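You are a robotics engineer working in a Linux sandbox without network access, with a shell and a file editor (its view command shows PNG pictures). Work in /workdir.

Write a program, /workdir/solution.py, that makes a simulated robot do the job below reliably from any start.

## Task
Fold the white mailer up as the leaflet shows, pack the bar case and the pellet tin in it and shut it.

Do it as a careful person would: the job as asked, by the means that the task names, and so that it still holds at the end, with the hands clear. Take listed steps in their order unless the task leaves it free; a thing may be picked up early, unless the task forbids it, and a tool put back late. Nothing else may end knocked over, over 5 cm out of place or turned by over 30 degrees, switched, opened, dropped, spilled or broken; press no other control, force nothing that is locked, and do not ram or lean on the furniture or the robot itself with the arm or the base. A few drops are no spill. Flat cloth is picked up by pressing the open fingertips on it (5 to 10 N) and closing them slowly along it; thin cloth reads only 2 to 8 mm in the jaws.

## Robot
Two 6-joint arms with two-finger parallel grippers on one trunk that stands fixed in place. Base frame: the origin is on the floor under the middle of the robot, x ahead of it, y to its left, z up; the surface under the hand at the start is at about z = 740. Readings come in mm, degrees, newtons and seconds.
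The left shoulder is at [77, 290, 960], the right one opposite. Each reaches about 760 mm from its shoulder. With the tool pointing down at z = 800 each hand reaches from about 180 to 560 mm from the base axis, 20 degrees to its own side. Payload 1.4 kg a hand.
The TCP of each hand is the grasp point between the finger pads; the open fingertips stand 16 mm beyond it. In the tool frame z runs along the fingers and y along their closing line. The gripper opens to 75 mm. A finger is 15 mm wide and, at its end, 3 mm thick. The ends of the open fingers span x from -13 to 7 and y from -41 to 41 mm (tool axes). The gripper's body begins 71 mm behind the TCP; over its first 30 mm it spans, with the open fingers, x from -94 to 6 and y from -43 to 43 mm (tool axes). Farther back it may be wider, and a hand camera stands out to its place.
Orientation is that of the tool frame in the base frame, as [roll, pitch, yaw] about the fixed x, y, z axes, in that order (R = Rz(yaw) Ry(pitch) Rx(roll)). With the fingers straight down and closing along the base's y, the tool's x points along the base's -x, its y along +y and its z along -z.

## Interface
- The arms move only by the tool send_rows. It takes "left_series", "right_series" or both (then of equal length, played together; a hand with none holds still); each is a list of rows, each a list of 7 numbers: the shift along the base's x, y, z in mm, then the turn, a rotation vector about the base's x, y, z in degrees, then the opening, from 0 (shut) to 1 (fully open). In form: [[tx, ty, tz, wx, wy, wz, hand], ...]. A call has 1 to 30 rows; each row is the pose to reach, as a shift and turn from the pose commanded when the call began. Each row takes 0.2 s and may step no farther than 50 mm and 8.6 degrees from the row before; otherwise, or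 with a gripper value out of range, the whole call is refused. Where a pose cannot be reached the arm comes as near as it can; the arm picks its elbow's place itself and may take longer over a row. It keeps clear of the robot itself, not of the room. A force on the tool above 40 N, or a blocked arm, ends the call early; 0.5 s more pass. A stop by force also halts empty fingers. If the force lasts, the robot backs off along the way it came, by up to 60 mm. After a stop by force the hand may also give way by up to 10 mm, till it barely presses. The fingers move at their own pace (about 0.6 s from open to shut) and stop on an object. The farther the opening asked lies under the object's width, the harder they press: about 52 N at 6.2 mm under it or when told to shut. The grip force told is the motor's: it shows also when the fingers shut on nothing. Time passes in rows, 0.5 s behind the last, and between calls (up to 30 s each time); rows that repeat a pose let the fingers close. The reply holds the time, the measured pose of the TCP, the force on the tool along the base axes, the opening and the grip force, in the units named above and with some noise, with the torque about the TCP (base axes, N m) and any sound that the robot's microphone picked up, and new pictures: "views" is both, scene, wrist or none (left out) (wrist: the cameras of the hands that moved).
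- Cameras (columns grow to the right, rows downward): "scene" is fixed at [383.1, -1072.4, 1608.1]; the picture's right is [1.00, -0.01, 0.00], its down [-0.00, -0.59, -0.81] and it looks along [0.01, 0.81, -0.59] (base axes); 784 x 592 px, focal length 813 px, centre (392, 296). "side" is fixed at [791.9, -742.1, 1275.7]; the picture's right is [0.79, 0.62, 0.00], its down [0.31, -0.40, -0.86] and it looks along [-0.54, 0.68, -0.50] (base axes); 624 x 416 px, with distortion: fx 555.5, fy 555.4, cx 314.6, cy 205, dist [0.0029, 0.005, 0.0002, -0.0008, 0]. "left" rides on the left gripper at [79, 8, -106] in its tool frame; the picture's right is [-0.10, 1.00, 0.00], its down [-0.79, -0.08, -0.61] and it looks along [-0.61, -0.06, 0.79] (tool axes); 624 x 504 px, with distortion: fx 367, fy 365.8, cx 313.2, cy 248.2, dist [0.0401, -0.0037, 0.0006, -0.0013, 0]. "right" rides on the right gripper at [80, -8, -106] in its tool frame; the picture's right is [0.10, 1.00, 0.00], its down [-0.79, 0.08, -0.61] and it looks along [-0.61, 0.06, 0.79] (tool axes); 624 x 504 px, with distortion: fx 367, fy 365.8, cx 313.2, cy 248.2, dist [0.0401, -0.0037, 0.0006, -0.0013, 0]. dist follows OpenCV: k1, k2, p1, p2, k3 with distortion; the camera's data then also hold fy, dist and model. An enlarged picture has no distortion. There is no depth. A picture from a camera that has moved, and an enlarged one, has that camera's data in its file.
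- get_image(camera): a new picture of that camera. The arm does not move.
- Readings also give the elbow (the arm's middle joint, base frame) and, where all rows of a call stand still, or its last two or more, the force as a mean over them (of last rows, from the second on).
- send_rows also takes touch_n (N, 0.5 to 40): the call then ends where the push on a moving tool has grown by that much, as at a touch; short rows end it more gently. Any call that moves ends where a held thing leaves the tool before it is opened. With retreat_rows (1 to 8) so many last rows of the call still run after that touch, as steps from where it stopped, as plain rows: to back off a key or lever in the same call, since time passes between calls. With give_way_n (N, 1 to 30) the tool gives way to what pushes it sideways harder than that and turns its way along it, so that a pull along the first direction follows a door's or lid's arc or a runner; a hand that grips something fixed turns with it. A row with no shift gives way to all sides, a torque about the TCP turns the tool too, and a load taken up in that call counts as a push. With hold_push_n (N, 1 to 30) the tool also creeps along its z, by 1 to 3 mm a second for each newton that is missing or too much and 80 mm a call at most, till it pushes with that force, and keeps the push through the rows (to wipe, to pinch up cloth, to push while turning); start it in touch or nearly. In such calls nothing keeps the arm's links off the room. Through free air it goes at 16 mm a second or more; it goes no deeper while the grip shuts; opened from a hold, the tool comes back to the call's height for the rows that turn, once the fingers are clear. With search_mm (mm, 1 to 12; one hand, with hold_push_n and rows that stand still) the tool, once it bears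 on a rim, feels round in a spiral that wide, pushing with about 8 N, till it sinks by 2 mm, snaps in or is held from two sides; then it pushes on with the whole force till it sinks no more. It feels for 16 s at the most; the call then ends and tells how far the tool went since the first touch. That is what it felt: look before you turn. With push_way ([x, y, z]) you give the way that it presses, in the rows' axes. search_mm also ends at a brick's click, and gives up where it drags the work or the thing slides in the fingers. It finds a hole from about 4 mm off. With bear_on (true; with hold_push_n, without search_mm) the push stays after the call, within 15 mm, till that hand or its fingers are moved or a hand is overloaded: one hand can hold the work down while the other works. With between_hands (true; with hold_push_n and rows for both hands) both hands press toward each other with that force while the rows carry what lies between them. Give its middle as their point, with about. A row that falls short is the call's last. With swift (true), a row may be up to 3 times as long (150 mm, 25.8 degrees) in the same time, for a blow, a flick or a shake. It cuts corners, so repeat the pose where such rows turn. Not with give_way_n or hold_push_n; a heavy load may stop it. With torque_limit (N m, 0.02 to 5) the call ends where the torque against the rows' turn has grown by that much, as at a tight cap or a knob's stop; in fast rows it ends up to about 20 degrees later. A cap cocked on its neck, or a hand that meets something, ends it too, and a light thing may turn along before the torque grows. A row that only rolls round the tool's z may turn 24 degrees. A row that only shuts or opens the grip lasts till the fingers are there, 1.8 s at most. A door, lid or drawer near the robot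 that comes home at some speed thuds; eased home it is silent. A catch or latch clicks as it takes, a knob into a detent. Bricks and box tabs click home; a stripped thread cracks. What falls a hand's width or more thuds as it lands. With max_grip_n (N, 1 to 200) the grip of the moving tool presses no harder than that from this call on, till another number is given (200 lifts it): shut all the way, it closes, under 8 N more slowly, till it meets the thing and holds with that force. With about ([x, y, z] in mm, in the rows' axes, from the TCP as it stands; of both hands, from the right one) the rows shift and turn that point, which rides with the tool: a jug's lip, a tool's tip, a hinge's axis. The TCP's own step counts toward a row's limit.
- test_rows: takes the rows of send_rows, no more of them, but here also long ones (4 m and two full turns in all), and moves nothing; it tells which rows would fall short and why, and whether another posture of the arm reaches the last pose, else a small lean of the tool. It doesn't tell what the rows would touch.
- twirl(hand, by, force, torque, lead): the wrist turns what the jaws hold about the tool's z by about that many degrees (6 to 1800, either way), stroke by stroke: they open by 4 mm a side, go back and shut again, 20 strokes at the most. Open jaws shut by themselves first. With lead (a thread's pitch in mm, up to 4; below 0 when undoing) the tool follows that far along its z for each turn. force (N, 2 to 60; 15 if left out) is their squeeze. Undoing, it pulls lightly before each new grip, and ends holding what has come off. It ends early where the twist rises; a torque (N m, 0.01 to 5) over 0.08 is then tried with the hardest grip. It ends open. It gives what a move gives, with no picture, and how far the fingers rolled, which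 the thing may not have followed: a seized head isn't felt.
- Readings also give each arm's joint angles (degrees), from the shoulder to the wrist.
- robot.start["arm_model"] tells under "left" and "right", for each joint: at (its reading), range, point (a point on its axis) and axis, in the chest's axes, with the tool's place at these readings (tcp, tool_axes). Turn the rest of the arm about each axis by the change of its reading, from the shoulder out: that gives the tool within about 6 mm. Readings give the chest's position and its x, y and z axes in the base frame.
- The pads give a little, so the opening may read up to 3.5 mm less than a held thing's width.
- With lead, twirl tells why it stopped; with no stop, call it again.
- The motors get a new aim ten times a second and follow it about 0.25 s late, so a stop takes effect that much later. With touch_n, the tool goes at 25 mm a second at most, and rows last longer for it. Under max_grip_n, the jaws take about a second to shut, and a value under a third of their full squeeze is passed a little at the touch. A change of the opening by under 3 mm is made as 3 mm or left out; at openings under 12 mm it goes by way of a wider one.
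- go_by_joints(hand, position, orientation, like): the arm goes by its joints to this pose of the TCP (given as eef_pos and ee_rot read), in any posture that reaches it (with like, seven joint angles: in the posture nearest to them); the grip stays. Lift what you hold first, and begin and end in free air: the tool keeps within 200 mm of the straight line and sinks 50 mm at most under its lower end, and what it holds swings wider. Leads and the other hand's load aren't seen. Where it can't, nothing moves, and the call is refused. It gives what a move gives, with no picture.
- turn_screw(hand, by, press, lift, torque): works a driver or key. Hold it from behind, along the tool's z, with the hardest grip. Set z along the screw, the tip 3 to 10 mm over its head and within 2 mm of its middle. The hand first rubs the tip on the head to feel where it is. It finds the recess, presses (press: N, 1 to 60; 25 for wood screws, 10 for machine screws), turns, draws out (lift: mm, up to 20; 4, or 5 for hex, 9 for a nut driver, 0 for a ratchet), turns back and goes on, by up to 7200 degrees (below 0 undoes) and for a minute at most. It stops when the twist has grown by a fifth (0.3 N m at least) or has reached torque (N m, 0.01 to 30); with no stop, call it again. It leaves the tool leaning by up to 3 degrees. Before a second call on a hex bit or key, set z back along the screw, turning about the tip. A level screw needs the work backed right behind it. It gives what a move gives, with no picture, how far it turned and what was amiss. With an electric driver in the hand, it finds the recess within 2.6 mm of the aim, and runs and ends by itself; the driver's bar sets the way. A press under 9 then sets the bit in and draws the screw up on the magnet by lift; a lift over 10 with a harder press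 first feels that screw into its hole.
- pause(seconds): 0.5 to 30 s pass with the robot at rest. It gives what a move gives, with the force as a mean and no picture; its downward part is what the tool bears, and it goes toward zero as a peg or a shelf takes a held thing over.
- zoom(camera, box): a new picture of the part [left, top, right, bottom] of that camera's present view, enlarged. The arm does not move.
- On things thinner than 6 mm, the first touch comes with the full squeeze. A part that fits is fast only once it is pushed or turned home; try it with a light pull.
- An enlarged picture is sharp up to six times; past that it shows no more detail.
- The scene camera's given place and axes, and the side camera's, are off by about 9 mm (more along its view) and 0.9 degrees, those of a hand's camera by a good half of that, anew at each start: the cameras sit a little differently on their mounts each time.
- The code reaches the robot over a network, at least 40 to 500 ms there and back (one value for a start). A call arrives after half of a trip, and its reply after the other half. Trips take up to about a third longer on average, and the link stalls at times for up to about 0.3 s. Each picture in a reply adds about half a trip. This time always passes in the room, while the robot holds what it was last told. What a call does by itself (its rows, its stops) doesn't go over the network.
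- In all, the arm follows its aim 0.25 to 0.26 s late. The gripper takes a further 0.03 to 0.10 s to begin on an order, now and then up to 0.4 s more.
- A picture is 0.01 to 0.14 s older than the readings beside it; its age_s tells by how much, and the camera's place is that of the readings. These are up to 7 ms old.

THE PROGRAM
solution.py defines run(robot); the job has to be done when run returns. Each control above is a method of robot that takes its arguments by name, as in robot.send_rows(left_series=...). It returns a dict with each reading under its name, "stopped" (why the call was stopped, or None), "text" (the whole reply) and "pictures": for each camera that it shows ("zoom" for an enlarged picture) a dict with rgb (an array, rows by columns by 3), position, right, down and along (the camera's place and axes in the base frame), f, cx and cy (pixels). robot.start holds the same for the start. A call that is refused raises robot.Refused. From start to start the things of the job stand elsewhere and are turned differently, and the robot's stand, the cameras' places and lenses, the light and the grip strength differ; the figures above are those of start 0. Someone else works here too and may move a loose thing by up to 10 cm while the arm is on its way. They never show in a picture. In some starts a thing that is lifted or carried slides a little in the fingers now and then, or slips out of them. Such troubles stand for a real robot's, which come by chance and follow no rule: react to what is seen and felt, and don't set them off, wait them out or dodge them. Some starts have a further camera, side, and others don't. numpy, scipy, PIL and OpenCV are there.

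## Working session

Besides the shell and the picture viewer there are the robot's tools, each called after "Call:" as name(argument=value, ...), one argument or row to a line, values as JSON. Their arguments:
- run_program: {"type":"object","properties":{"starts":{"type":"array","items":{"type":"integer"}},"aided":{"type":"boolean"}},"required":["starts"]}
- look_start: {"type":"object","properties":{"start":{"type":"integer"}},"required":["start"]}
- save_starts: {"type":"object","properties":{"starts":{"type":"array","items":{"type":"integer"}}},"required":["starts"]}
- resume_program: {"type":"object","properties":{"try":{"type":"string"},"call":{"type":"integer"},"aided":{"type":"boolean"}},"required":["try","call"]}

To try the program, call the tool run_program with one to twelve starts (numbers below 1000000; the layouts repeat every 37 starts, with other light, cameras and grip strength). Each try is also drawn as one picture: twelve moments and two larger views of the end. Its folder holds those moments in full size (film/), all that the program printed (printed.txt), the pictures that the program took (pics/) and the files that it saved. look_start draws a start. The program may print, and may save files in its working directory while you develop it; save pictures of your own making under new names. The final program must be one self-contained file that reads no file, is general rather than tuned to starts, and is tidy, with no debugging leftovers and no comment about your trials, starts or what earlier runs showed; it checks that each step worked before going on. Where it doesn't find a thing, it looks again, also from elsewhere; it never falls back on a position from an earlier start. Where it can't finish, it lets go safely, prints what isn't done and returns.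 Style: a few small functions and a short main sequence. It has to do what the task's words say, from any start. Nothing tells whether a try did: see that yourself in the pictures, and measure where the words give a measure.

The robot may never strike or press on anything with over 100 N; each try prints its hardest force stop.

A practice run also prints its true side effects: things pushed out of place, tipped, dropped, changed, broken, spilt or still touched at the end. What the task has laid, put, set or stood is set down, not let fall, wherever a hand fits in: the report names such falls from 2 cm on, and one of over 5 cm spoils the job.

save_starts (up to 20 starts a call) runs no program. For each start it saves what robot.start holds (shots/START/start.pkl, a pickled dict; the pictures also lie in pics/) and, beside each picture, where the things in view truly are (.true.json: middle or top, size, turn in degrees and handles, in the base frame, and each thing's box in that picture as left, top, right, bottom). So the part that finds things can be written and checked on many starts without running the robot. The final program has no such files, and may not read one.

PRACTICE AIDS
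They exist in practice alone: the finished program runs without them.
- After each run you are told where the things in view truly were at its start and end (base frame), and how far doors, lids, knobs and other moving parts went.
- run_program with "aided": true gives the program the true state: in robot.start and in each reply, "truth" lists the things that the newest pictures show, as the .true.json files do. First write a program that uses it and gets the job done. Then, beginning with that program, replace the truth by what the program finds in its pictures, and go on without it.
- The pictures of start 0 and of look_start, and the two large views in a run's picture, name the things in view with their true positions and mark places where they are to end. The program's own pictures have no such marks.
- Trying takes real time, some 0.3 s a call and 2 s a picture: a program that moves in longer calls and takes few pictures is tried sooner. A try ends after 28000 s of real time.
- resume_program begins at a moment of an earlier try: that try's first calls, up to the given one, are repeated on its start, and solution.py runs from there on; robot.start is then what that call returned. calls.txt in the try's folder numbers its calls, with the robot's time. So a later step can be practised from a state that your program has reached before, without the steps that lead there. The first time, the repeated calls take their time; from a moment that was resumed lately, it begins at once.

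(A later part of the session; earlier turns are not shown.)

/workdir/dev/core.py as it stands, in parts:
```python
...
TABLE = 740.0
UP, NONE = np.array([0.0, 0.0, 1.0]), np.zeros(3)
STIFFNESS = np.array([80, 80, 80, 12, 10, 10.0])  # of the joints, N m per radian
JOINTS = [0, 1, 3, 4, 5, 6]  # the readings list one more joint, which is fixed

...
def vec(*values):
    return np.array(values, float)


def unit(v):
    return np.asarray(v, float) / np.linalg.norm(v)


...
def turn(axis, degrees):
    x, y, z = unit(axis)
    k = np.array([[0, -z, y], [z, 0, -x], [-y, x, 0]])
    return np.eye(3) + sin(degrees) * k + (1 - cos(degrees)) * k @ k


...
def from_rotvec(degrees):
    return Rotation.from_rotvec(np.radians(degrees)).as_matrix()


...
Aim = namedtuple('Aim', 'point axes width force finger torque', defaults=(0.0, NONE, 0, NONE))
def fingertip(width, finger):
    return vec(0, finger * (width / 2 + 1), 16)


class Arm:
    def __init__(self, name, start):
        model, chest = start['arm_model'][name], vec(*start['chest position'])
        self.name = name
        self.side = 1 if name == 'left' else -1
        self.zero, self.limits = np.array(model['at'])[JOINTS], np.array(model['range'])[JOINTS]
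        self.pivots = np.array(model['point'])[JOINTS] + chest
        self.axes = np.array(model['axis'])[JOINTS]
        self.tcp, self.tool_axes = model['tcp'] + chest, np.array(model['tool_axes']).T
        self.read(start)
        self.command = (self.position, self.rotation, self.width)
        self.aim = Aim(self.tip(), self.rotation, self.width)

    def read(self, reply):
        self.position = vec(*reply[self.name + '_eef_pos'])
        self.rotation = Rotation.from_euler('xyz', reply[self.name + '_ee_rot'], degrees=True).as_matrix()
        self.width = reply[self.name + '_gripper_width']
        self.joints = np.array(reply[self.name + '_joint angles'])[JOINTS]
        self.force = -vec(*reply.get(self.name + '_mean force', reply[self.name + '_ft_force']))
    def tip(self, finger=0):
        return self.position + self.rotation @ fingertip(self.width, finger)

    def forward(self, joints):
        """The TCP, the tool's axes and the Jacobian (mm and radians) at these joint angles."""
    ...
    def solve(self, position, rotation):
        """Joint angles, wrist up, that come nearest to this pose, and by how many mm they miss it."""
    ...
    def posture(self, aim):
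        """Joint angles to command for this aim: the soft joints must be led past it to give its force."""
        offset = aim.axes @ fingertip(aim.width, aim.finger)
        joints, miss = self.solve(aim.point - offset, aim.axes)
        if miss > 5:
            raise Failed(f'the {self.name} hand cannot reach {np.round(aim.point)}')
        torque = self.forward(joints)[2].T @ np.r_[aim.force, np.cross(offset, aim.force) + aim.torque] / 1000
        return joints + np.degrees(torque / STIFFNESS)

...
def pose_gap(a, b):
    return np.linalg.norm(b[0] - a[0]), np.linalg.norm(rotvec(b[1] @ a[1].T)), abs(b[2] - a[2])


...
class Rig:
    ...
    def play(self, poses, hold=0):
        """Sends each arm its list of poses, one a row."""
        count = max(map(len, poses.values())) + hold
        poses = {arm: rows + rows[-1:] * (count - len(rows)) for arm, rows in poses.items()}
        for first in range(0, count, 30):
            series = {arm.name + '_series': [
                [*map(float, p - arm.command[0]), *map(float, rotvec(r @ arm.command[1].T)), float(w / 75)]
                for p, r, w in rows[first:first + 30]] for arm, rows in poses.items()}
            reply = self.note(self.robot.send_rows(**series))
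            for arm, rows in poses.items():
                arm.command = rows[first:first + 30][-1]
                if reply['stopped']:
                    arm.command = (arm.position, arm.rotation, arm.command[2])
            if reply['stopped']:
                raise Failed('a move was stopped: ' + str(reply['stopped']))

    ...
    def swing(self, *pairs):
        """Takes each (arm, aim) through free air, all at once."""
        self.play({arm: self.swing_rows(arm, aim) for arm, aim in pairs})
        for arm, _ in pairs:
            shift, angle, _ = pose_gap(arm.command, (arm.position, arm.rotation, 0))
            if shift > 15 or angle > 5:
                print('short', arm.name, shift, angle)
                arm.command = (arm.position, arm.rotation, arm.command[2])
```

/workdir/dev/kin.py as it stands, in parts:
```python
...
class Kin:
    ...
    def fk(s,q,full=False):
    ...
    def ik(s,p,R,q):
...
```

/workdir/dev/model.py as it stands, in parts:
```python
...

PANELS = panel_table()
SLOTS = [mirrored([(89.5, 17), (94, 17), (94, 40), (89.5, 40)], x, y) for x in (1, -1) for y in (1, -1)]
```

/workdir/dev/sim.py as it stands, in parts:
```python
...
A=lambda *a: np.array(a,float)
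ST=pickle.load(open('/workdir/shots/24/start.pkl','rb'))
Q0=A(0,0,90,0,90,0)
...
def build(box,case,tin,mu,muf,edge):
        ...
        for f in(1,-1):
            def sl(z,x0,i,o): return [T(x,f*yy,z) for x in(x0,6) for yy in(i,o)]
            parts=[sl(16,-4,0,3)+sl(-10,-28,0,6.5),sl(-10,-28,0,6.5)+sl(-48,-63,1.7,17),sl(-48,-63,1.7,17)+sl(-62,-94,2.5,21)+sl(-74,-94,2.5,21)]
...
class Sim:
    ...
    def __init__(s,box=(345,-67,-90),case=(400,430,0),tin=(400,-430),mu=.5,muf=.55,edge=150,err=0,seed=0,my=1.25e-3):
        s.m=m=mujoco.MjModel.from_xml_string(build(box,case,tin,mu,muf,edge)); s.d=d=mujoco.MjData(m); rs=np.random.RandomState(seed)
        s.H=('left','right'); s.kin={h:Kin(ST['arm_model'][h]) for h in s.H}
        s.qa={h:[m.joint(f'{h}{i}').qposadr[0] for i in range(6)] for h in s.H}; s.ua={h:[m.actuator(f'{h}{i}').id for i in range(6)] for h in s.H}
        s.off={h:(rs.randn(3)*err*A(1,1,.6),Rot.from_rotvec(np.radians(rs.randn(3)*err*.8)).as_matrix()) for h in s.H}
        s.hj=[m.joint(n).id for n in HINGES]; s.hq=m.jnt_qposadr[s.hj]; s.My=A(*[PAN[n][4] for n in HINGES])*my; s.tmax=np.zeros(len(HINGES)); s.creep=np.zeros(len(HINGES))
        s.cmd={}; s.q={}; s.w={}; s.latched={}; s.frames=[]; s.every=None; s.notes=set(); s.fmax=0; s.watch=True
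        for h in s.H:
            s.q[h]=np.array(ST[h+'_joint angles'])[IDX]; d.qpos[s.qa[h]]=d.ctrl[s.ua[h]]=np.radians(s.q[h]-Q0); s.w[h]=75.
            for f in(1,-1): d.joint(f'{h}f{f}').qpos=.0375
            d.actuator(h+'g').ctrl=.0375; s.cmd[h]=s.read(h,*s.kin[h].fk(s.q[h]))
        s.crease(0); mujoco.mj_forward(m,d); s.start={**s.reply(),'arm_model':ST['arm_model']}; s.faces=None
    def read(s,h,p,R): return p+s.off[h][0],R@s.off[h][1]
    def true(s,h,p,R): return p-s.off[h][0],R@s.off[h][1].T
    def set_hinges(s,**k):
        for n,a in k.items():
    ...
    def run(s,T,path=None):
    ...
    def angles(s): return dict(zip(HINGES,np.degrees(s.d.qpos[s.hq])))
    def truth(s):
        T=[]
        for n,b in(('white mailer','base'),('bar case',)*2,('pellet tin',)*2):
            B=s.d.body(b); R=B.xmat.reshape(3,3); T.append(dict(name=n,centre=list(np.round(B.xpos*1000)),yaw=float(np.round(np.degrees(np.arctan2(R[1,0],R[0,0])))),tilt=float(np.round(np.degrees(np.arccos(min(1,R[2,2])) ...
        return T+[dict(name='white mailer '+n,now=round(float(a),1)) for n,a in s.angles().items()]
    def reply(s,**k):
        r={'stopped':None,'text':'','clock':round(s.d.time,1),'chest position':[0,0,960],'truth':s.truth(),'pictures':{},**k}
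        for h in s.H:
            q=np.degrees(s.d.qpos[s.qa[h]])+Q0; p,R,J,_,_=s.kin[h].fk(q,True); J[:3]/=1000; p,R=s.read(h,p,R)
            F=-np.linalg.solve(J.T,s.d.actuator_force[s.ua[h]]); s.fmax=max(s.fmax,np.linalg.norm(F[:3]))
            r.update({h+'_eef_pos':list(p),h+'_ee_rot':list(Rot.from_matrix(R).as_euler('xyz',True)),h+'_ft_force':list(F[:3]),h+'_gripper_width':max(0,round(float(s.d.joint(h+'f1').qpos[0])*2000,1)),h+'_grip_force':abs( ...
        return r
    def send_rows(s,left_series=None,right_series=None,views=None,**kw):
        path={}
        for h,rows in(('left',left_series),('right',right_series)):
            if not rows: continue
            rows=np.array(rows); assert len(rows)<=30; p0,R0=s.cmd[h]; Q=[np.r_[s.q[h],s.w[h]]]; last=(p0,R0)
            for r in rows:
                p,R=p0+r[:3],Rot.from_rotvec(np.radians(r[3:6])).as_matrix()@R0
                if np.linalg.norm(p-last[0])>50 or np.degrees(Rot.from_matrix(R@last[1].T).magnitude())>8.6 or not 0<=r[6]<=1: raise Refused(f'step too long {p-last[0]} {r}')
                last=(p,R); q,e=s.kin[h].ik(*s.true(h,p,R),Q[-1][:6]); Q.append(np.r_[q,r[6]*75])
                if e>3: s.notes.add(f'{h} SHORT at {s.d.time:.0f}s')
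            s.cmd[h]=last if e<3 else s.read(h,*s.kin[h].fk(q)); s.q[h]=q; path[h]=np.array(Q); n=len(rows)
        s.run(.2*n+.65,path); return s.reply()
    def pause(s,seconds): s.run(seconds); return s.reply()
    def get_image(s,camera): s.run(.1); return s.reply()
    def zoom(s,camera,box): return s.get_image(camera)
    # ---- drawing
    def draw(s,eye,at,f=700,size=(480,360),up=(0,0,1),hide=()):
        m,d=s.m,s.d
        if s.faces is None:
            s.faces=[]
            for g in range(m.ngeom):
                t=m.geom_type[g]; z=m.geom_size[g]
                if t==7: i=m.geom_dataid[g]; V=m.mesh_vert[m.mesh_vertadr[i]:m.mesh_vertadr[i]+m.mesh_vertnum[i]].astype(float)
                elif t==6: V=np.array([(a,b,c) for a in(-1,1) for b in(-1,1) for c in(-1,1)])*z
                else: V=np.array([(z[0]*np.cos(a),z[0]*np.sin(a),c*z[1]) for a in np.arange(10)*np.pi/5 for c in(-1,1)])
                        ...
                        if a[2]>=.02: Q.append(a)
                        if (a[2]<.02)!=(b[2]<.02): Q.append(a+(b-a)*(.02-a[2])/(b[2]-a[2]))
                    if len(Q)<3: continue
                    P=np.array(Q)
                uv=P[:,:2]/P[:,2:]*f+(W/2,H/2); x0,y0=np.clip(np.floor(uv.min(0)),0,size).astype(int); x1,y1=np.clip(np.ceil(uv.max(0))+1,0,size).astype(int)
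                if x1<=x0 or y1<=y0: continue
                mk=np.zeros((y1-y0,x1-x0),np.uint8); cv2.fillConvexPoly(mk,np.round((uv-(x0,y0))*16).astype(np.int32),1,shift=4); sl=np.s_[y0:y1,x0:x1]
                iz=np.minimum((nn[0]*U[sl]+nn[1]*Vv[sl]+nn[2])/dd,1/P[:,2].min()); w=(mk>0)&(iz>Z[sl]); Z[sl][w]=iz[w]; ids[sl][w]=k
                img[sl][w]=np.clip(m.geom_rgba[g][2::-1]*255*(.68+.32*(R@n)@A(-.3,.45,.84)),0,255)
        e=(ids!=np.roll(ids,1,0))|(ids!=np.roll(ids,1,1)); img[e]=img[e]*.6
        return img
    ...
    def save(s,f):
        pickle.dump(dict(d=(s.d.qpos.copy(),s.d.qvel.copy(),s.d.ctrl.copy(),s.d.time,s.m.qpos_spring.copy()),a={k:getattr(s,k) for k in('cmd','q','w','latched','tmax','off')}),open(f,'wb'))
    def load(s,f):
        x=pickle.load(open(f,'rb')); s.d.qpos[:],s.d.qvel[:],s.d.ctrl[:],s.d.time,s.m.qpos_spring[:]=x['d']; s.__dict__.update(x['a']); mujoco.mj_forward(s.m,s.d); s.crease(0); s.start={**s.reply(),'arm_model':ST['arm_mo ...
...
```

View /tmp/m.png

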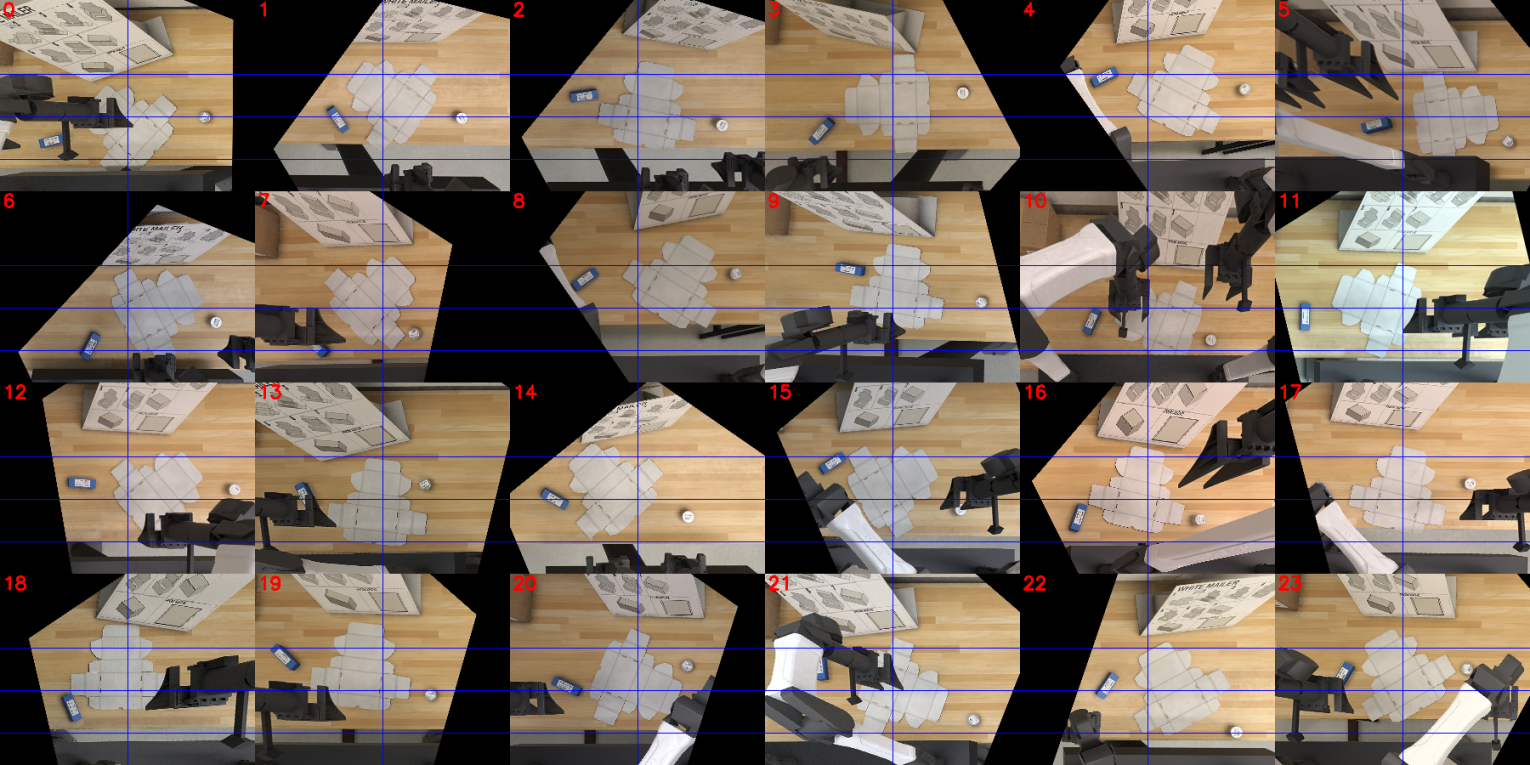

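```bash
cd /workdir/dev; cp core.py old/core_v1.py; cp steps.py old/steps_v1.py; python3 - <<'E'
s=open('core.py').read()
s=s.replace("""STIFFNESS = np.array([80, 80, 80, 12, 10, 10.0])  # of the joints, N m per radian
""","""COMPLIANCE = np.array([0.8, 0.77, 0.75, 5.2, 6.0, 6.0])  # of the joints, degrees per N m
""")
s=s.replace("""        self.read(start)
        self.command = (self.position, self.rotation, self.width)
        self.aim = Aim(self.tip(), self.rotation, self.width)

    def read(self, reply):
        self.position = vec(*reply[self.name + '_eef_pos'])
        self.rotation = Rotation.from_euler('xyz', reply[self.name + '_ee_rot'], degrees=True).as_matrix()
        self.width = reply[self.name + '_gripper_width']
""","""        self.offsets = np.zeros(6)  # true joint angles less their readings
        self.read(start)
        self.command = self.reading
        self.aim = Aim(self.tip(), *self.reading[1:])

    def read(self, reply):
        rotation = Rotation.from_euler('xyz', reply[self.name + '_ee_rot'], degrees=True).as_matrix()
        self.width = reply[self.name + '_gripper_width']
        self.reading = (vec(*reply[self.name + '_eef_pos']), rotation, self.width)
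""")
s=s.replace("""        return self.position + self.rotation @ fingertip(self.width, finger)
""","""        position, rotation, _ = self.forward(self.joints + self.offsets)
        return position + rotation @ fingertip(self.width, finger)
""")
s=s.replace("return joints + np.degrees(torque / STIFFNESS)","return joints - self.offsets + torque * COMPLIANCE")
s=s.replace("arm.command = (arm.position, arm.rotation, arm.command[2])","arm.command = (*arm.reading[:2], arm.command[2])")
s=s.replace("pose_gap(arm.command, (arm.position, arm.rotation, 0))","pose_gap(arm.command, arm.reading)")
open('core.py','w').write(s)
E
cat >> model.py <<'E'
HINGES = list(PANELS)[1:]


def panel_map():
    """The flat blank as a picture of panel numbers, two pixels a mm."""
    numbers = np.full((1200, 1200), 255, np.uint8)
    for number, outline in [*enumerate(panel[3] for panel in PANELS.values()), *((255, slot) for slot in SLOTS)]:
        cv2.fillPoly(numbers, [np.int32(np.round(2 * np.array(outline) + 600))], number)
    return numbers


def panel_at(points):
    columns, rows = np.clip(np.round(2 * points[..., :2] + 600), 0, 1199).astype(int).T
    return PANEL_MAP[rows, columns].T


def edge_points():
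    """Points along all edges of the panels: the panel's number, the point, the way out, and whether it is a cut edge."""
    found = []
    outlines = [(number, panel[3], 1) for number, panel in enumerate(PANELS.values())] + [(0, slot, -1) for slot in SLOTS]
    for number, outline, way in outlines:
        corners = np.array([(*corner, 0) for corner in outline])
        way *= np.sign(cv2.contourArea(np.float32(outline), True))
        for a, b in zip(corners, np.roll(corners, -1, 0)):
            count = max(1, int(np.linalg.norm(b - a) / 4))
            found += [(number, a + (b - a) * (i + 0.5) / count, way * unit(np.cross(b - a, UP))) for i in range(count)]
    numbers, points, outward = map(np.array, zip(*found))
    return numbers, points, outward, panel_at(points + outward) == 255


def lineage(name):
    return [name] + lineage(PANELS[name][0]) if name else []


PANEL_MAP = panel_map()
EDGE_PANEL, EDGE_POINT, EDGE_OUT, EDGE_CUT = edge_points()
MOVES_WITH = np.array([[hinge in lineage(name) for hinge in HINGES] for name in PANELS])


class Mailer:
    """The mailer with its base at x, y and yaw, and its creases folded by these angles."""

    def __init__(self, values):
        self.centre, self.yaw = vec(values[0], values[1], TABLE), values[2]
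        self.axes = turn(UP, self.yaw)
        self.x, self.y = self.axes.T[:2]
        self.folds = dict(zip(HINGES, values[3:]))
        self.frames, self.hinges = {'base': (self.axes, self.at(0, 0, HALF_CARD))}, []
        for name, angle in self.folds.items():
            parent, crease, out, _ = PANELS[name]
            axes, shift = self.frames[parent]
            crease, axis = vec(*crease, 0), vec(out[1], -out[0], 0)
            own = axes @ turn(axis, angle)
            self.frames[name] = own, shift + (axes - own) @ crease
            self.hinges.append((shift + axes @ crease, axes @ axis))

    def at(self, x, y, z=0):
        return self.centre + self.axes @ vec(x, y, z)

    def on(self, panel, x, y, z=0):
        """Where the point x, y of the flat blank has got to, z above the middle of the card."""
        axes, shift = self.frames[panel]
        return shift + axes @ vec(x, y, z)

    def cover(self, eye, points):
        """How far the first panel on each line of sight lies in front of its point (very negative: there is none)."""
        axes, shifts = map(np.array, zip(*self.frames.values()))
        start = np.einsum('kij,ki->kj', axes, eye - shifts)[:, None]
        way = (points - eye) @ axes
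        share = -start[..., 2] / (way[..., 2] + 1e-9)
        hit = (panel_at(start + share[..., None] * way) == np.arange(len(axes))[:, None]) & (share > 0)
        return np.where(hit, 1 - share, -9).max(0) * np.linalg.norm(points - eye, axis=1)
E
sed -i 's/^PANELS = panel_table()/HALF_CARD = 1.5\nPANELS = panel_table()/' model.py
cat > see.py <<'E'


# ---------------------------------------------------------------- seeing

def sample(image, pixels, outside=0):
    return cv2.remap(image, np.float32(pixels), None, cv2.INTER_LINEAR, borderValue=outside)


class View:
    """A picture, sorted into white card, wooden table and black robot, and the camera that took it."""

    def __init__(self, picture):
        self.lens = picture
        self.eye, self.axes = vec(*picture['position']), np.transpose([picture[k] for k in ('right', 'down', 'along')])
        self.rgb = cv2.GaussianBlur(np.float32(picture['rgb']), (0, 0), 0.8) + 1
        red, blue = self.rgb[..., 0], self.rgb[..., 2]
        self.light = np.log(blue)
        self.card = np.float32((blue > 0.77 * red) & (blue > 70))
        self.wood = np.float32((blue < 0.73 * red) & (red > 70))
        dark = cv2.morphologyEx(np.float32(self.rgb.max(2) < 70), cv2.MORPH_OPEN, np.ones((11, 11)))
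        self.clear = 1 - cv2.dilate(dark, np.ones((7, 7)))

    def project(self, points):
        local = (points - self.eye) @ self.axes
        x, y = (np.clip(local[..., i] / np.maximum(local[..., 2], 1), -1.5, 1.5) for i in (0, 1))
        k1, k2, p1, p2, k3 = np.zeros(5) if self.lens.get('dist') is None else self.lens['dist']
        r = x * x + y * y
        radial = 1 + k1 * r + k2 * r ** 2 + k3 * r ** 3
        x, y = x * radial + 2 * p1 * x * y + p2 * (r + 2 * x * x), y * radial + p1 * (r + 2 * y * y) + 2 * p2 * x * y
        return np.stack([self.lens['f'] * x + self.lens['cx'], self.lens.get('fy', self.lens['f']) * y + self.lens['cy']], -1)

    def gradient(self, points, directions):
        """How many pixels each point moves along its direction in the picture for a mm along x, y and z."""
        return np.column_stack([((self.project(points + e) - self.project(points - e)) * directions).sum(1) / 2 for e in np.eye(3)])

    def from_above(self, image, centre, cells, cell, height=0):
        """The image laid on a level square grid round centre; rows go along y and columns along x."""
        x, y = np.meshgrid(*[np.arange(-cells, cells + 1.0) * cell] * 2)
        return sample(image, self.project(np.dstack([x + centre[0], y + centre[1], 0 * x + TABLE + height])))

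    def edges(self, box):
        """Points of the mailer where bright card should give way to something darker, with their pixels and ways out."""
        axes, shifts = (np.array(part)[EDGE_PANEL] for part in zip(*box.frames.values()))
        points, out = shifts + np.einsum('nij,nj->ni', axes, EDGE_POINT), np.einsum('nij,nj->ni', axes, EDGE_OUT)
        distance = np.linalg.norm(self.eye - points, axis=1)
        sight = (self.eye - points) / distance[:, None]
        facing = (axes[..., 2] * sight).sum(1)
        points += HALF_CARD * np.sign(facing)[:, None] * axes[..., 2]
        pixels = self.project(points)
        normals = (self.project(points + np.cross(out, axes[..., 2])) - pixels) @ [[0, 1], [-1, 0]]
        normals *= np.sign(((self.project(points + out) - pixels) * normals).sum(1))[:, None]
        normals /= np.linalg.norm(normals, axis=1)[:, None] + 1e-9
        across = out * abs(facing)[:, None] - axes[..., 2] * (np.sign(facing) * (out * sight).sum(1))[:, None]
        dark_edge = EDGE_CUT & (2 * HALF_CARD * (out * sight).sum(1) * self.lens['f'] / distance > 1.5)
        use = (abs(facing) > 0.2) & (sample(self.clear, pixels[None])[0] > 0.99) & (box.cover(self.eye, points - out) < 0)
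        use &= dark_edge | (box.cover(self.eye, points + 5 * across) < -999)
        return EDGE_PANEL[use], points[use], pixels[use], normals[use]

    def nearest_edges(self, pixels, normals, reach):
        """For each pixel, how far along its normal the card ends, and whether it does end within reach."""
        steps = np.arange(-reach - 0.5, reach + 0.6, 0.5)
        line = lambda image, by: sample(image, pixels[:, None] + (steps + by)[:, None] * normals[:, None])
        drop = line(self.light, -1) - line(self.light, 1)
        score = np.minimum(drop, 0.5 + drop / 9) * line(self.card, -2) * line(self.clear, 3) * np.exp(-0.5 * (steps / reach) ** 2)
        rows, best = np.arange(len(pixels)), score[:, 1:-1].argmax(1) + 1
        before, peak, after = (drop[rows, best + i] for i in (-1, 0, 1))
        return steps[best] + 0.25 * np.clip((after - before) / (2 * peak - before - after + 1e-6), -2, 2), score[rows, best] > 0.1

    def fingertips(self, guesses):
        """The pixels of the ends of the dark fingers, which point up in a hand's picture."""
        found = []
        for column, row in guesses.astype(int) - 36:
            window = cv2.resize(self.rgb[row:row + 84, column:column + 72, 0], None, fx=4, fy=4, interpolation=cv2.INTER_CUBIC)
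            count, parts = cv2.connectedComponents(np.uint8(window < np.percentile(window, (5, 70)).mean()))
            rows, columns = np.nonzero(parts == 1 + np.bincount(parts[-1], minlength=count + 1)[1:].argmax())
            if len(rows) == 0 or rows.min() == 0:
                return None
            found.append((column + columns[rows < rows.min() + 14].mean() / 4 - 0.4, row + rows.min() / 4 - 0.4))
        return np.array(found)


def match_outline(view, values, yaws, reach):
    """Slides and turns the mailer's outline over a view: the best x, y and yaw, and the share of the outline that fits."""
    cell, cells, best = 4, 80, (-np.inf, None)
    evidence = view.from_above(view.card - view.wood, values, cells + reach // cell, cell)
    for yaw in yaws:
        box, shape = Mailer(np.r_[values[:2], yaw, values[3:]]), np.zeros((2 * cells + 1,) * 2, np.float32)
        for name, panel in PANELS.items():
            rays = np.array([box.on(name, *corner) for corner in panel[3]]) - view.eye
            shadow = view.eye + rays * ((TABLE - view.eye[2]) / np.minimum(rays[:, 2:], -10))
            cv2.fillPoly(shape, [np.int32(16 * ((shadow[:, :2] - values[:2]) / cell + cells))], 1, shift=4)
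        band = np.ones((11, 11))
        shape = 2 * shape - cv2.dilate(shape, band) - 0.7 * cv2.erode(shape, band)
        _, score, _, cell_at = cv2.minMaxLoc(cv2.matchTemplate(evidence, shape, cv2.TM_CCORR) / abs(shape).sum())
        if score > best[0]:
            best = score, np.r_[values[:2] + (np.array(cell_at) - reach // cell) * cell, yaw]
    return best[1], best[0]


class Belief:
    """What the hands' pictures have shown so far: a Kalman filter over each arm's joint offsets and camera mount,
    the wobble of the camera in one picture, and the mailer's place and folds."""

    ARMS, WOBBLE, BOX = {'left': 0, 'right': 12}, np.arange(24, 30), np.arange(30, 33 + len(HINGES))

    def __init__(self):
        arm = [1.2] * 3 + [2.5] * 3 + [4] * 3 + [0.5] * 3
        self.values = np.zeros(33 + len(HINGES))
        self.spread = np.diag(np.r_[arm, arm, np.ones(9), np.full(len(HINGES), 0.1)] ** 2)

    @property
    def box(self):
        return Mailer(self.values[self.BOX])

    def forget(self, indices, values, doubt):
        self.values[indices] = values
        self.spread[indices], self.spread[:, indices] = 0, 0
        self.spread[indices, indices] = np.square(doubt)

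    def place_camera(self, view, arm, given):
        """Puts the view's camera where it is believed to be; gives the arm's Jacobian and its TCP."""
        own = self.values[self.ARMS[arm.name]:][:12]
        read_at, read_axes, _ = arm.forward(arm.joints)
        at, axes, jacobian = arm.forward(arm.joints + own[:6])
        change, mount = axes @ read_axes.T, own[6:] + self.values[self.WOBBLE]
        view.axes = change @ given[1] @ from_rotvec(mount[3:])
        view.eye = at + change @ (given[0] + given[1] @ mount[:3] - read_at)
        return jacobian, at, axes

    def slopes(self, view, arm, jacobian, tcp, panels, points, gradients):
        """How each measured pixel changes with each value; panel -1 stands for the hand's own fingers."""
        box, first = self.box, self.ARMS[arm.name]
        about = lambda pivot: np.radians(np.cross(points - pivot, gradients))
        slopes, seen = np.zeros((len(points), len(self.values))), (panels >= 0)[:, None]
        slopes[:, first:first + 6] = -(np.radians(gradients) @ jacobian[:3] + about(tcp) @ jacobian[3:]) * seen
        slopes[:, first + 6:first + 12] = -np.hstack([gradients @ view.axes, about(view.eye) @ view.axes])
        slopes[:, self.WOBBLE] = slopes[:, first + 6:first + 12] * seen
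        folds = np.column_stack([about(pivot) @ axis for pivot, axis in box.hinges]) * MOVES_WITH[panels]
        slopes[:, self.BOX] = np.hstack([gradients[:, :2], about(box.centre)[:, 2:], folds]) * seen
        return slopes

    def update(self, view, arm, given, reaches):
        """Fits all values to the edges in a hand's view; gives, for each panel, how many edge points were sought and met."""
        self.forget(self.WOBBLE, 0, [0.5] * 3 + [0.12] * 3)
        prior, certainty = self.values.copy(), np.linalg.inv(self.spread)
        for reach in reaches:
            jacobian, tcp, axes = self.place_camera(view, arm, given)
            panels, points, pixels, normals = view.edges(self.box)
            if len(points) == 0:
                return np.zeros((2, len(PANELS)))
            misses, found = view.nearest_edges(pixels, normals, reach)
            scale = max(1.5, reach / 2)
            weights = found / (1 + (misses / scale) ** 2) ** 2 / (1.5 * scale) ** 2
            slopes = self.slopes(view, arm, jacobian, tcp, panels, points, view.gradient(points, normals))
            information = certainty + slopes.T * weights @ slopes
            self.values += np.linalg.solve(information, slopes.T @ (weights * misses) + certainty @ (prior - self.values))
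        self.spread = np.linalg.inv(information)
        return np.array([np.bincount(panels, w, len(PANELS)) for w in (None, found & (abs(misses) < 2))])

    def sight_fingers(self, view, arm, given):
        """Learns how the camera sits on the hand from where it shows the ends of the open fingers."""
        self.forget(self.WOBBLE, 0, 0.1)
        jacobian, tcp, axes = self.place_camera(view, arm, given)
        tips = np.array([tcp + axes @ vec(7, way * (arm.width / 2 + 2), 16) for way in (-1, 1)])
        found = view.fingertips(view.project(tips))
        if found is not None and abs(np.diff(found - view.project(tips), axis=0)).max() < 20:
            points = np.repeat(tips, 2, 0)
            slopes = self.slopes(view, arm, jacobian, tcp, np.full(4, -1), points, view.gradient(points, np.tile(np.eye(2), (2, 1))))
            self.spread = np.linalg.inv(np.linalg.inv(self.spread) + slopes.T @ slopes / 1.5 ** 2)
            self.values += self.spread @ slopes.T @ (found - view.project(tips)).ravel() / 1.5 ** 2
E
cat > v1.py <<'E'
import pickle,time
exec(''.join(open(f).read() for f in('core.py','model.py','see.py')))
np.set_printoptions(precision=1,suppress=True,linewidth=200)
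for n in range(37):
    st=pickle.load(open(f'../shots/{n}/start.pkl','rb')); import json
    m=[t for t in json.load(open(f'../shots/{n}/pics/000_scene.true.json'))['things'] if t['name']=='white mailer'][0]
    t=time.time(); v=View(st['pictures']['scene']); p,s=match_outline(v,np.r_[400,0,np.zeros(17)],range(0,360,4),300)
    print(n,f'{s:.2f}',p[:2]-m['centre'][:2],(p[2]-m['yaw']+180)%360-180,f'{time.time()-t:.1f}',end=' | ' if n%3<2 else '\n')
E
python3 v1.py
```

```text
0 0.66 [ -5. -19.] 0.0 0.4 | 1 0.78 [-2. 13.] 0.0 0.3 | 2 0.86 [-12.  -7.] 1.0 0.3
3 0.83 [-23.   9.] -2.0 0.3 | 4 0.92 [19.  8.] 2.0 0.3 | 5 0.74 [ -7. -22.] 0.0 0.4
6 0.82 [-13.  10.] 0.0 0.4 | 7 0.85 [ -9. -13.] 0.0 0.4 | 8 0.83 [ 11. -11.] 2.0 0.4
9 0.73 [ 33. -47.] -3.0 0.4 | 10 0.52 [-8. 21.] 0.0 0.4 | 11 0.64 [-3.  5.] 0.0 0.4
12 0.71 [-14.  11.] 0.0 0.4 | 13 0.90 [-16.  14.] 1.0 0.4 | 14 0.89 [-20.  -8.] 1.0 0.4
15 0.78 [ 8. -4.] 1.0 0.4 | 16 0.80 [-17.  14.] -1.0 0.4 | 17 0.76 [-2.  0.] -2.0 0.4
18 0.75 [ 11. -10.] -1.0 0.4 | 19 0.87 [10. 23.] 0.0 0.4 | 20 0.86 [ 2. 25.] -2.0 0.4
21 0.75 [-13.  12.] 0.0 0.4 | 22 0.85 [  2. -39.] 2.0 0.4 | 23 0.85 [ 5. 13.] -1.0 0.4
24 0.73 [  7. -29.] 2.0 0.4 | 25 0.84 [ 9. 12.] -1.0 0.4 | 26 0.79 [-11.  -8.] -1.0 0.3
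27 0.89 [ 3. 28.] 0.0 0.3 | 28 0.84 [-18.  24.] -1.0 0.4 | 29 0.82 [1. 6.] -1.0 0.4
30 0.76 [14. 15.] -1.0 0.4 | 31 0.83 [20.  4.] 1.0 0.4 | 32 0.75 [-1.  0.] 0.0 0.4
33 0.65 [18. 14.] 0.0 0.3 | 34 0.82 [-15.  -1.] 2.0 0.3 | 35 0.80 [ 3. -9.] 0.0 0.4
36 0.52 [9. 4.] -1.0 0.4 | 
```

```bash
cd /workdir/dev; python3 - <<'E'
s=open('see.py').read()
s=s.replace('''    def update(self, view, arm, given, reaches):
        """Fits all values to the edges in a hand's view; gives, for each panel, how many edge points were sought and met."""
        self.forget(self.WOBBLE, 0, [0.5] * 3 + [0.12] * 3)
        prior, certainty = self.values.copy(), np.linalg.inv(self.spread)
''','''    def update(self, view, arm, given, guess, reaches):
        """Fits all values to the edges in a hand's view, beginning with this guess at the mailer's.
        Gives, for each panel, how many edge points were sought and how many were met."""
        self.forget(self.WOBBLE, 0, [0.5] * 3 + [0.12] * 3)
        prior, certainty = self.values.copy(), np.linalg.inv(self.spread)
        self.values[self.BOX] = guess
''')
open('see.py','w').write(s)
E
cat > v2.py <<'E'
import pickle,time,glob,sys,copy
exec(''.join(open(f).read() for f in('core.py','model.py','see.py')))
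np.set_printoptions(precision=1,suppress=True,linewidth=200)
def load(d):
    L=pickle.load(open(d+'/log.pkl','rb')); F=sorted(f for f in glob.glob(d+'/pics/*.png') if '000_' not in f); k=0; V={'left':[],'right':[]}
    for n,kw,r,t in L[1:]:
        if 'left_eef_pos' in r: last=r
        if n=='get_image' and kw['camera']!='scene':
            h=kw['camera']; V[h].append((last,{**r['pictures'][h],'rgb':cv2.imread(F[k])[...,::-1]})); k+=1
    return L[0][2],V
def look(b,arm,last,pic,reach):
    arm.read(last); v=View(pic); given=v.eye,v.axes
    if arm.width>70: b.sight_fingers(v,arm,given)
    b.place_camera(v,arm,given); g=b.values[b.BOX].copy(); s=0
    if reach: g[:3],s=match_outline(v,g,g[2]+np.arange(-12,13,2),reach)
    c=b.update(v,arm,given,g,(24,16,10,6,4,3,3)); return s,c.sum(1)
for n in 11,13:
    st,V=load(f'../runs/018_start{n}'); m=[t for t in st['truth'] if t['name']=='white mailer'][0]; E=pickle.load(open(f'/tmp/err_{n}.pkl','rb'))
    for use in (0,3),(0,3,5),(0,3,6,8),(0,3,5,7,8,10),range(14):
        b=Belief(); b.forget(b.BOX[:3],vec(*m['centre'][:2],m['yaw'])+[25,-20,3],[30,30,4]); arms={h:Arm(h,st) for h in V}; t=time.time(); o=[]
        for i in use:
            for h in V: o.append(look(b,arms[h],*V[h][i],100))
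        print(n,use,f'{(time.time()-t)/len(o):.2f}s','box err',b.values[b.BOX[:3]]-[*m['centre'][:2],m['yaw']],'sd',np.sqrt(np.diag(b.spread))[b.BOX[:3]],'worst',min(x[0] for x in o),min(x[1][1]/x[1][0] for x in o).round(2))
        for h in V:
            err=[]
            for i in range(15):
                c=copy.deepcopy(b); a=arms[h]; a.read(V[h][i][0]); a.offsets=b.values[b.ARMS[h]:][:6]; p0=a.tip()
                k=b.ARMS[h]; c.forget(np.arange(k,k+6),a.offsets,3); c.forget(np.arange(k+6,k+12),b.values[k+6:k+12],.01); c.forget(b.BOX[:3],b.values[b.BOX[:3]],.01)
                look(c,a,*V[h][i],0); a.offsets=c.values[k:k+6]; err.append(a.tip()-p0)
            print('   ',h,b.values[k:k+12],'rms',np.sqrt(np.mean(np.square(err),0)),'max',np.abs(err).max(0),'z pressed',p0[2].round(1))
E
python3 v2.py
```

```text
11 (0, 3) 0.10s box err [-8.4  0.2 -1.2] sd [1.9 2.9 0.3] worst 0.17814289033412933 0.87
    left [ 1.1 -0.8  1.2  0.2  2.1  0.8 -3.5  2.3  6.5 -0.1  0.1 -0.7] rms [1.6 1.1 1.3] max [3.6 2.4 3.1] z pressed 744.6
    right [-1.4  0.8 -0.2  3.  -1.4  2.8  2.5 -1.1 -4.6  0.3 -0.3 -0.1] rms [1.6 1.8 1.4] max [3.9 3.1 3.8] z pressed 742.7
11 (0, 3, 5) 0.10s box err [-7.3 -3.  -1.3] sd [1.6 2.  0.3] worst 0.17814289033412933 0.87
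    left [ 1.3 -0.5  0.6  0.1  1.7  0.9 -5.   2.3  6.2 -0.2  0.6 -0.5] rms [1.6 1.1 0.9] max [2.3 2.3 2.2] z pressed 743.9
    right [-1.9  0.8 -0.2  3.1 -1.6  2.4  2.6 -1.1 -5.   0.3 -0.4 -0. ] rms [1.7 1.7 1.2] max [4.4 2.7 3.5] z pressed 742.7
11 (0, 3, 6, 8) 0.09s box err [-8.2 -4.3 -1.3] sd [1.2 1.9 0.2] worst 0.17814289033412933 0.84
    left [ 1.5 -0.7  1.1 -0.4  1.7  1.4 -5.   2.3  6.6 -0.1  0.6 -0.4] rms [1.3 1.  0.9] max [2.5 2.  2.2] z pressed 743.7
    right [-1.8  0.4  0.4  3.  -1.4  2.2  1.9 -0.4 -4.2  0.4 -0.3  0.3] rms [1.4 1.4 1. ] max [3.6 2.3 3. ] z pressed 743.7
11 (0, 3, 5, 7, 8, 10) 0.10s box err [-6.  -4.5 -1.3] sd [1.  1.2 0.2] worst 0.17814289033412933 0.77
    left [ 1.4 -0.3  0.4 -0.   1.8  1.2 -4.9  2.4  6.4 -0.2  0.5 -0.4] rms [1.3 1.1 0.8] max [2.5 2.4 1.7] z pressed 743.5
    right [-2.   0.9 -0.3  3.3 -1.4  2.2  1.8 -0.7 -4.2  0.3 -0.1  0.1] rms [1.3 1.4 1.4] max [2.7 2.5 3.5] z pressed 742.8
11 range(0, 14) 0.10s box err [-6.9 -4.9 -1.4] sd [0.6 0.9 0.1] worst 0.18323904275894165 0.75
    left [ 1.6 -0.6  0.8 -0.2  1.8  1.3 -4.9  1.9  7.  -0.2  0.5 -0.2] rms [1.3 1.  0.8] max [3.5 2.2 1.9] z pressed 744.1
    right [-2.   0.3  0.4  3.2 -1.5  2.1  2.2  0.2 -3.3  0.3 -0.4  0.3] rms [1.  1.  0.8] max [1.8 2.  2.2] z pressed 744.2
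13 (0, 3) 0.11s box err [-0.4  2.7  0.9] sd [1.7 2.  0.3] worst 0.260063499212265 0.83
    left [-0.7 -0.   0.5  0.2 -0.2  3.   0.4  5.5  1.6  0.3  0.3  0.3] rms [0.9 1.1 0.5] max [2.  2.8 1. ] z pressed 742.6
    right [ 0.8 -0.2  0.3 -1.7  0.8  0.3  1.6  3.4  1.5 -0.2  0.   0.2] rms [1.1 1.1 1.1] max [2.7 1.6 2.5] z pressed 743.0
13 (0, 3, 5) 0.11s box err [-0.2  3.3  0.9] sd [1.5 1.5 0.3] worst 0.260063499212265 0.83
    left [-0.9  0.   0.4  0.3 -0.4  2.8  0.3  5.4  1.1  0.2  0.4  0.3] rms [1.  1.2 0.5] max [2.  2.8 1. ] z pressed 742.5
    right [ 0.7  0.1 -0.1 -1.4  0.6  0.3  2.   3.   1.  -0.3 -0.1  0.1] rms [1.1 1.2 0.9] max [2.6 1.8 2.1] z pressed 742.7
13 (0, 3, 6, 8) 0.10s box err [-0.6  2.1  0.8] sd [1.1 1.6 0.2] worst 0.260063499212265 0.77
    left [-0.5 -0.1  0.5  0.3  0.   3.5  1.2  5.8  1.3  0.4 -0.2  0.3] rms [0.7 0.9 0.6] max [1.5 1.6 0.9] z pressed 742.7
    right [ 1.  -0.2  0.3 -1.7  1.2  0.8  0.7  4.5  1.   0.   0.3  0.3] rms [0.9 1.3 1. ] max [1.9 2.3 2.3] z pressed 742.9
13 (0, 3, 5, 7, 8, 10) 0.10s box err [1.  3.7 1.2] sd [1.  1.  0.2] worst 0.260063499212265 0.83
    left [-1.   0.   0.3  0.6 -0.1  3.4  1.2  5.4  1.3  0.2 -0.2  0.4] rms [0.6 0.8 0.6] max [1.2 1.6 1.1] z pressed 742.7
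    right [ 1.   0.2 -0.4 -1.3  1.1  0.5  0.6  4.5  1.6  0.   0.4  0.3] rms [1.  1.2 1. ] max [2.7 2.1 2.2] z pressed 742.7
13 range(0, 14) 0.10s box err [-0.   2.2  0.8] sd [0.6 0.6 0.1] worst 0.26003947854042053 0.69
    left [-0.6 -0.   0.1  0.7  0.   3.   0.4  4.9  2.5  0.3 -0.1  0.1] rms [0.6 0.7 0.5] max [1.  1.2 1. ] z pressed 743.6
    right [ 0.9 -0.3  0.2 -1.4  1.1  0.6  0.5  4.5  2.1 -0.1  0.3  0.4] rms [0.7 0.9 0.9] max [1.7 1.6 1.8] z pressed 743.7
```

```bash
cd /workdir/dev; cp sim.py old/sim_v1.py; python3 - <<'E'
s=open('sim.py').read()
# joint offsets instead of rigid error
s=s.replace("s.off={h:(rs.randn(3)*err*A(1,1,.6),Rot.from_rotvec(np.radians(rs.randn(3)*err*.8)).as_matrix()) for h in s.H}",
"s.off={h:rs.randn(6)*err*A(1,1,1,2.2,2.2,2.2) for h in s.H}; s.mount={h:rs.randn(6)*err*A(3.5,3.5,3.5,.4,.4,.4) for h in s.H}; s.rs=rs; s.shots=[]")
s=s.replace("s.cmd[h]=s.read(h,*s.kin[h].fk(s.q[h]))","s.cmd[h]=s.kin[h].fk(s.q[h]-s.off[h])")
s=s.replace("s.start={**s.reply(),'arm_model':ST['arm_model']}; s.faces=None","s.faces=None; s.start={**s.reply(),'arm_model':ST['arm_model']}; s.start['pictures']={'scene':s.picture('scene')}")
s=s.replace("""    def read(s,h,p,R): return p+s.off[h][0],R@s.off[h][1]
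    def true(s,h,p,R): return p-s.off[h][0],R@s.off[h][1].T
""","""    def picture(s,c):
        N=lambda M:Rot.from_matrix(np.array(M).T).as_matrix()
        if c=='scene': p=tp=A(383,-1072,1608); R=tR=N([[1,-.01,0],[0,-.59,-.81],[.01,.81,-.59]]); f,size=813,(784,592); tp=p+A(8,10,-6)
        else:
            g=1 if c=='left' else -1; mp=A(79.5,8*g,-106); mR=N([[-.1*g,1,0],[-.79,-.08*g,-.61],[-.61,-.06*g,.79]]); f,size=367,(624,504)
            q=np.degrees(s.d.qpos[s.qa[c]])+Q0; a,B=s.kin[c].fk(q-s.off[c]); p,R=a+B@mp,B@mR; a,B=s.kin[c].fk(q); tp,tR=a+B@(mp+mR@s.mount[c][:3]),B@mR@Rot.from_rotvec(np.radians(s.mount[c][3:])).as_matrix()
        im=s.draw(tp,tp+tR[:,2],f,size,-tR[:,1],hide=(c+' camera',c+' stick'),real=True)[...,::-1]; s.shots=s.shots[-7:]+[im]
        return dict(rgb=np.clip(im+s.rs.randn(*im.shape)*2,0,255).astype(np.uint8),position=list(p),right=list(R[:,0]),down=list(R[:,1]),along=list(R[:,2]),f=f,cx=size[0]/2,cy=size[1]/2)
""")
s=s.replace("p,R,J,_,_=s.kin[h].fk(q,True); J[:3]/=1000; p,R=s.read(h,p,R)","q=q-s.off[h]; p,R,J,_,_=s.kin[h].fk(q,True); J[:3]/=1000")
s=s.replace("q,e=s.kin[h].ik(*s.true(h,p,R),Q[-1][:6]); Q.append","q,e=s.kin[h].ik(p,R,Q[-1][:6]-s.off[h]); q=q+s.off[h]; Q.append")
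s=s.replace("s.read(h,*s.kin[h].fk(q)); s.q[h]=q","s.kin[h].fk(q-s.off[h]); s.q[h]=q")
s=s.replace("def get_image(s,camera): s.run(.1); return s.reply()","def get_image(s,camera): s.run(.1); return dict(truth=s.truth(),pictures={camera:s.picture(camera)})")
s=s.replace("up=(0,0,1),hide=()):","up=(0,0,1),hide=(),real=False):")
s=s.replace("img[sl][w]=np.clip(m.geom_rgba[g][2::-1]*255*(.68+.32*(R@n)@A(-.3,.45,.84)),0,255)",
"cut=real and m.geom_contype[g]==1 and m.geom_type[g]==7 and abs((R@n)@d.xmat[m.geom_bodyid[g]].reshape(3,3)[:,2])<.5\n                img[sl][w]=np.clip(m.geom_rgba[g][2::-1]*255*(.68+.32*(R@n)@A(-.3,.45,.84))*(.2 if cut else .6 if real and m.geom_contype[g]==2 and m.geom_rgba[g][0]<.5 else .9),0,255)")
s=s.replace("e=(ids!=np.roll(ids,1,0))|(ids!=np.roll(ids,1,1)); img[e]=img[e]*.6","e=(ids!=np.roll(ids,1,0))|(ids!=np.roll(ids,1,1)); img[e]=img[e]*(1 if real else .6)")
s=s.replace("for x in(x0,6) for yy","for x in(x0,7) for yy")
s=s.replace("a={k:getattr(s,k) for k in('cmd','q','w','latched','tmax','off')}","a={k:getattr(s,k) for k in('cmd','q','w','latched','tmax','off','mount')}")
open('sim.py','w').write(s)
E
cat kin.py; python3 - <<'E'
import json,numpy as np
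for n in range(37):
    T={t['name']:t for t in json.load(open(f'/workdir/shots/{n}/pics/000_scene.true.json'))['things']}
    for c in 'left','right','side':
        try: T.update({t['name']:t for t in json.load(open(f'/workdir/shots/{n}/pics/000_{c}.true.json'))['things']})
        except Exception: pass
    f=lambda k:(*map(int,T[k]['centre'][:2]),int(T[k]['yaw'])) if k in T else None
    print(n,f('white mailer'),f('bar case'),f('pellet tin'),[k for k in T if 'mailer' not in k and k not in('bar case','pellet tin')] or '',end=' | ' if n%2==0 else '\n')
E
```

```text
import numpy as np, pickle
from scipy.spatial.transform import Rotation as Rot
IDX=[0,1,3,4,5,6]
class Kin:
    def __init__(s,model,chest=(0,0,960)):
        s.at=np.array(model['at'])[IDX]; s.rng=np.array(model['range'])[IDX]
        s.pt=np.array(model['point'])[IDX]+chest; s.ax=np.array(model['axis'])[IDX]; s.ax/=np.linalg.norm(s.ax,axis=1)[:,None]
        s.tcp=np.array(model['tcp'])+chest; s.R0=np.array(model['tool_axes']).T
    def fk(s,q,full=False):
        R=np.eye(3); t=np.zeros(3); pts=[];axs=[];Ts=[]
        for i in range(6):
            pts.append(R@s.pt[i]+t); axs.append(R@s.ax[i])
            Q=Rot.from_rotvec(s.ax[i]*np.radians(q[i]-s.at[i])).as_matrix()
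            t=t+R@(s.pt[i]-Q@s.pt[i]); R=R@Q; Ts.append((R,t))
        p=R@s.tcp+t; Rt=R@s.R0
        if not full: return p,Rt
        pts=np.array(pts);axs=np.array(axs)
        J=np.vstack([np.cross(axs,p-pts).T,axs.T])
        return p,Rt,J,pts,axs
    def ik(s,p,R,q):
        q=np.array(q,float)
        for _ in range(40):
            pp,RR,J,_,_=s.fk(q,True)
            e=np.r_[p-pp,200*Rot.from_matrix(R@RR.T).as_rotvec()]; J=J.copy(); J[3:]*=200
            if np.linalg.norm(e)<0.01: break
            dq=np.degrees(np.linalg.solve(J.T@J+np.eye(6)*4,J.T@e)); q=np.clip(q+dq*min(1,25/abs(dq).max()),s.rng[:,0],s.rng[:,1])
        return q,np.linalg.norm(e)
0 (317, -29, -44) (300, 367, -77) (401, -360, -40)  | 1 (446, -101, -36) (391, 205, -145) (405, -374, -153) 
2 (392, -37, -101) (518, 257, -82) (383, -373, 151)  | 3 (483, -65, 2) (363, 310, 138) (533, -338, -179) 
4 (445, -132, -118) (571, 193, -64) (498, -456, 138)  | 5 (391, -150, -172) (364, 141, -75) (284, -482, -37) 
6 (381, -90, -152) (241, 170, 152) (352, -415, 158)  | 7 (409, 101, -136) (244, 333, -136) (288, -140, 99) 
8 (457, -141, -122) (524, 249, 125) (541, -434, 19)  | 9 (399, 31, -97) (554, 251, -100) (410, -388, -139) 
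10 (324, -133, -20) (345, 254, -24) (258, -318, 175)  | 11 (395, 51, -20) (361, 461, 179) (345, -191, -72) 
12 (402, -111, -140) (490, 208, 85) (456, -500, 46)  | 13 (324, 10, -97) (430, 322, -153) (478, -222, -60) 
14 (428, 92, -49) (429, 391, -119) (350, -211, -96)  | 15 (428, 60, -149) (562, 292, -57) (343, -308, 123) 
16 (393, 46, -103) (326, 329, 161) (318, -239, 3)  | 17 (378, 28, -102) (416, 371, -145) (482, -300, 41) 
18 (421, 50, -91) (316, 280, 22) (334, -201, -62)  | 19 (430, 81, -96) (541, 414, 45) (376, -247, 49) 
20 (466, 47, 158) (419, 293, -116) (518, -259, 48)  | 21 (433, 8, 160) (526, 309, -174) (272, -395, -137) 
22 (350, -121, -62) (424, 221, 146) (214, -352, -1)  | 23 (411, -41, -59) (463, 256, -31) (497, -313, 4) 
24 (345, -67, -90) (478, 192, -89) (399, -358, -109)  | 25 (407, -8, -83) (676, 225, 100) (322, -237, -14) 
26 (379, 64, -99) (326, 379, 152) (451, -179, 127)  | 27 (425, -40, -76) (513, 325, 32) (498, -349, -173) 
28 (326, 132, -59) (354, 422, -17) (266, -173, -136)  | 29 (295, -10, -87) (456, 367, 36) (430, -239, 76) 
30 (458, 61, -119) (624, 416, -138) (681, -180, -73)  | 31 (340, -176, -5) (277, 290, 70) (487, -362, -113) 
32 (377, -52, 52) (637, 322, -12) (435, -285, -128)  | 33 (386, 22, 144) (343, 277, 143) (352, -340, -40) 
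34 (403, 5, -106) (349, 300, 93) (272, -298, -3)  | 35 (405, 5, 168) (276, 263, -176) (465, -329, -151) 
36 (343, -28, 25) (480, 289, -110) (451, -184, 86)  | 
```

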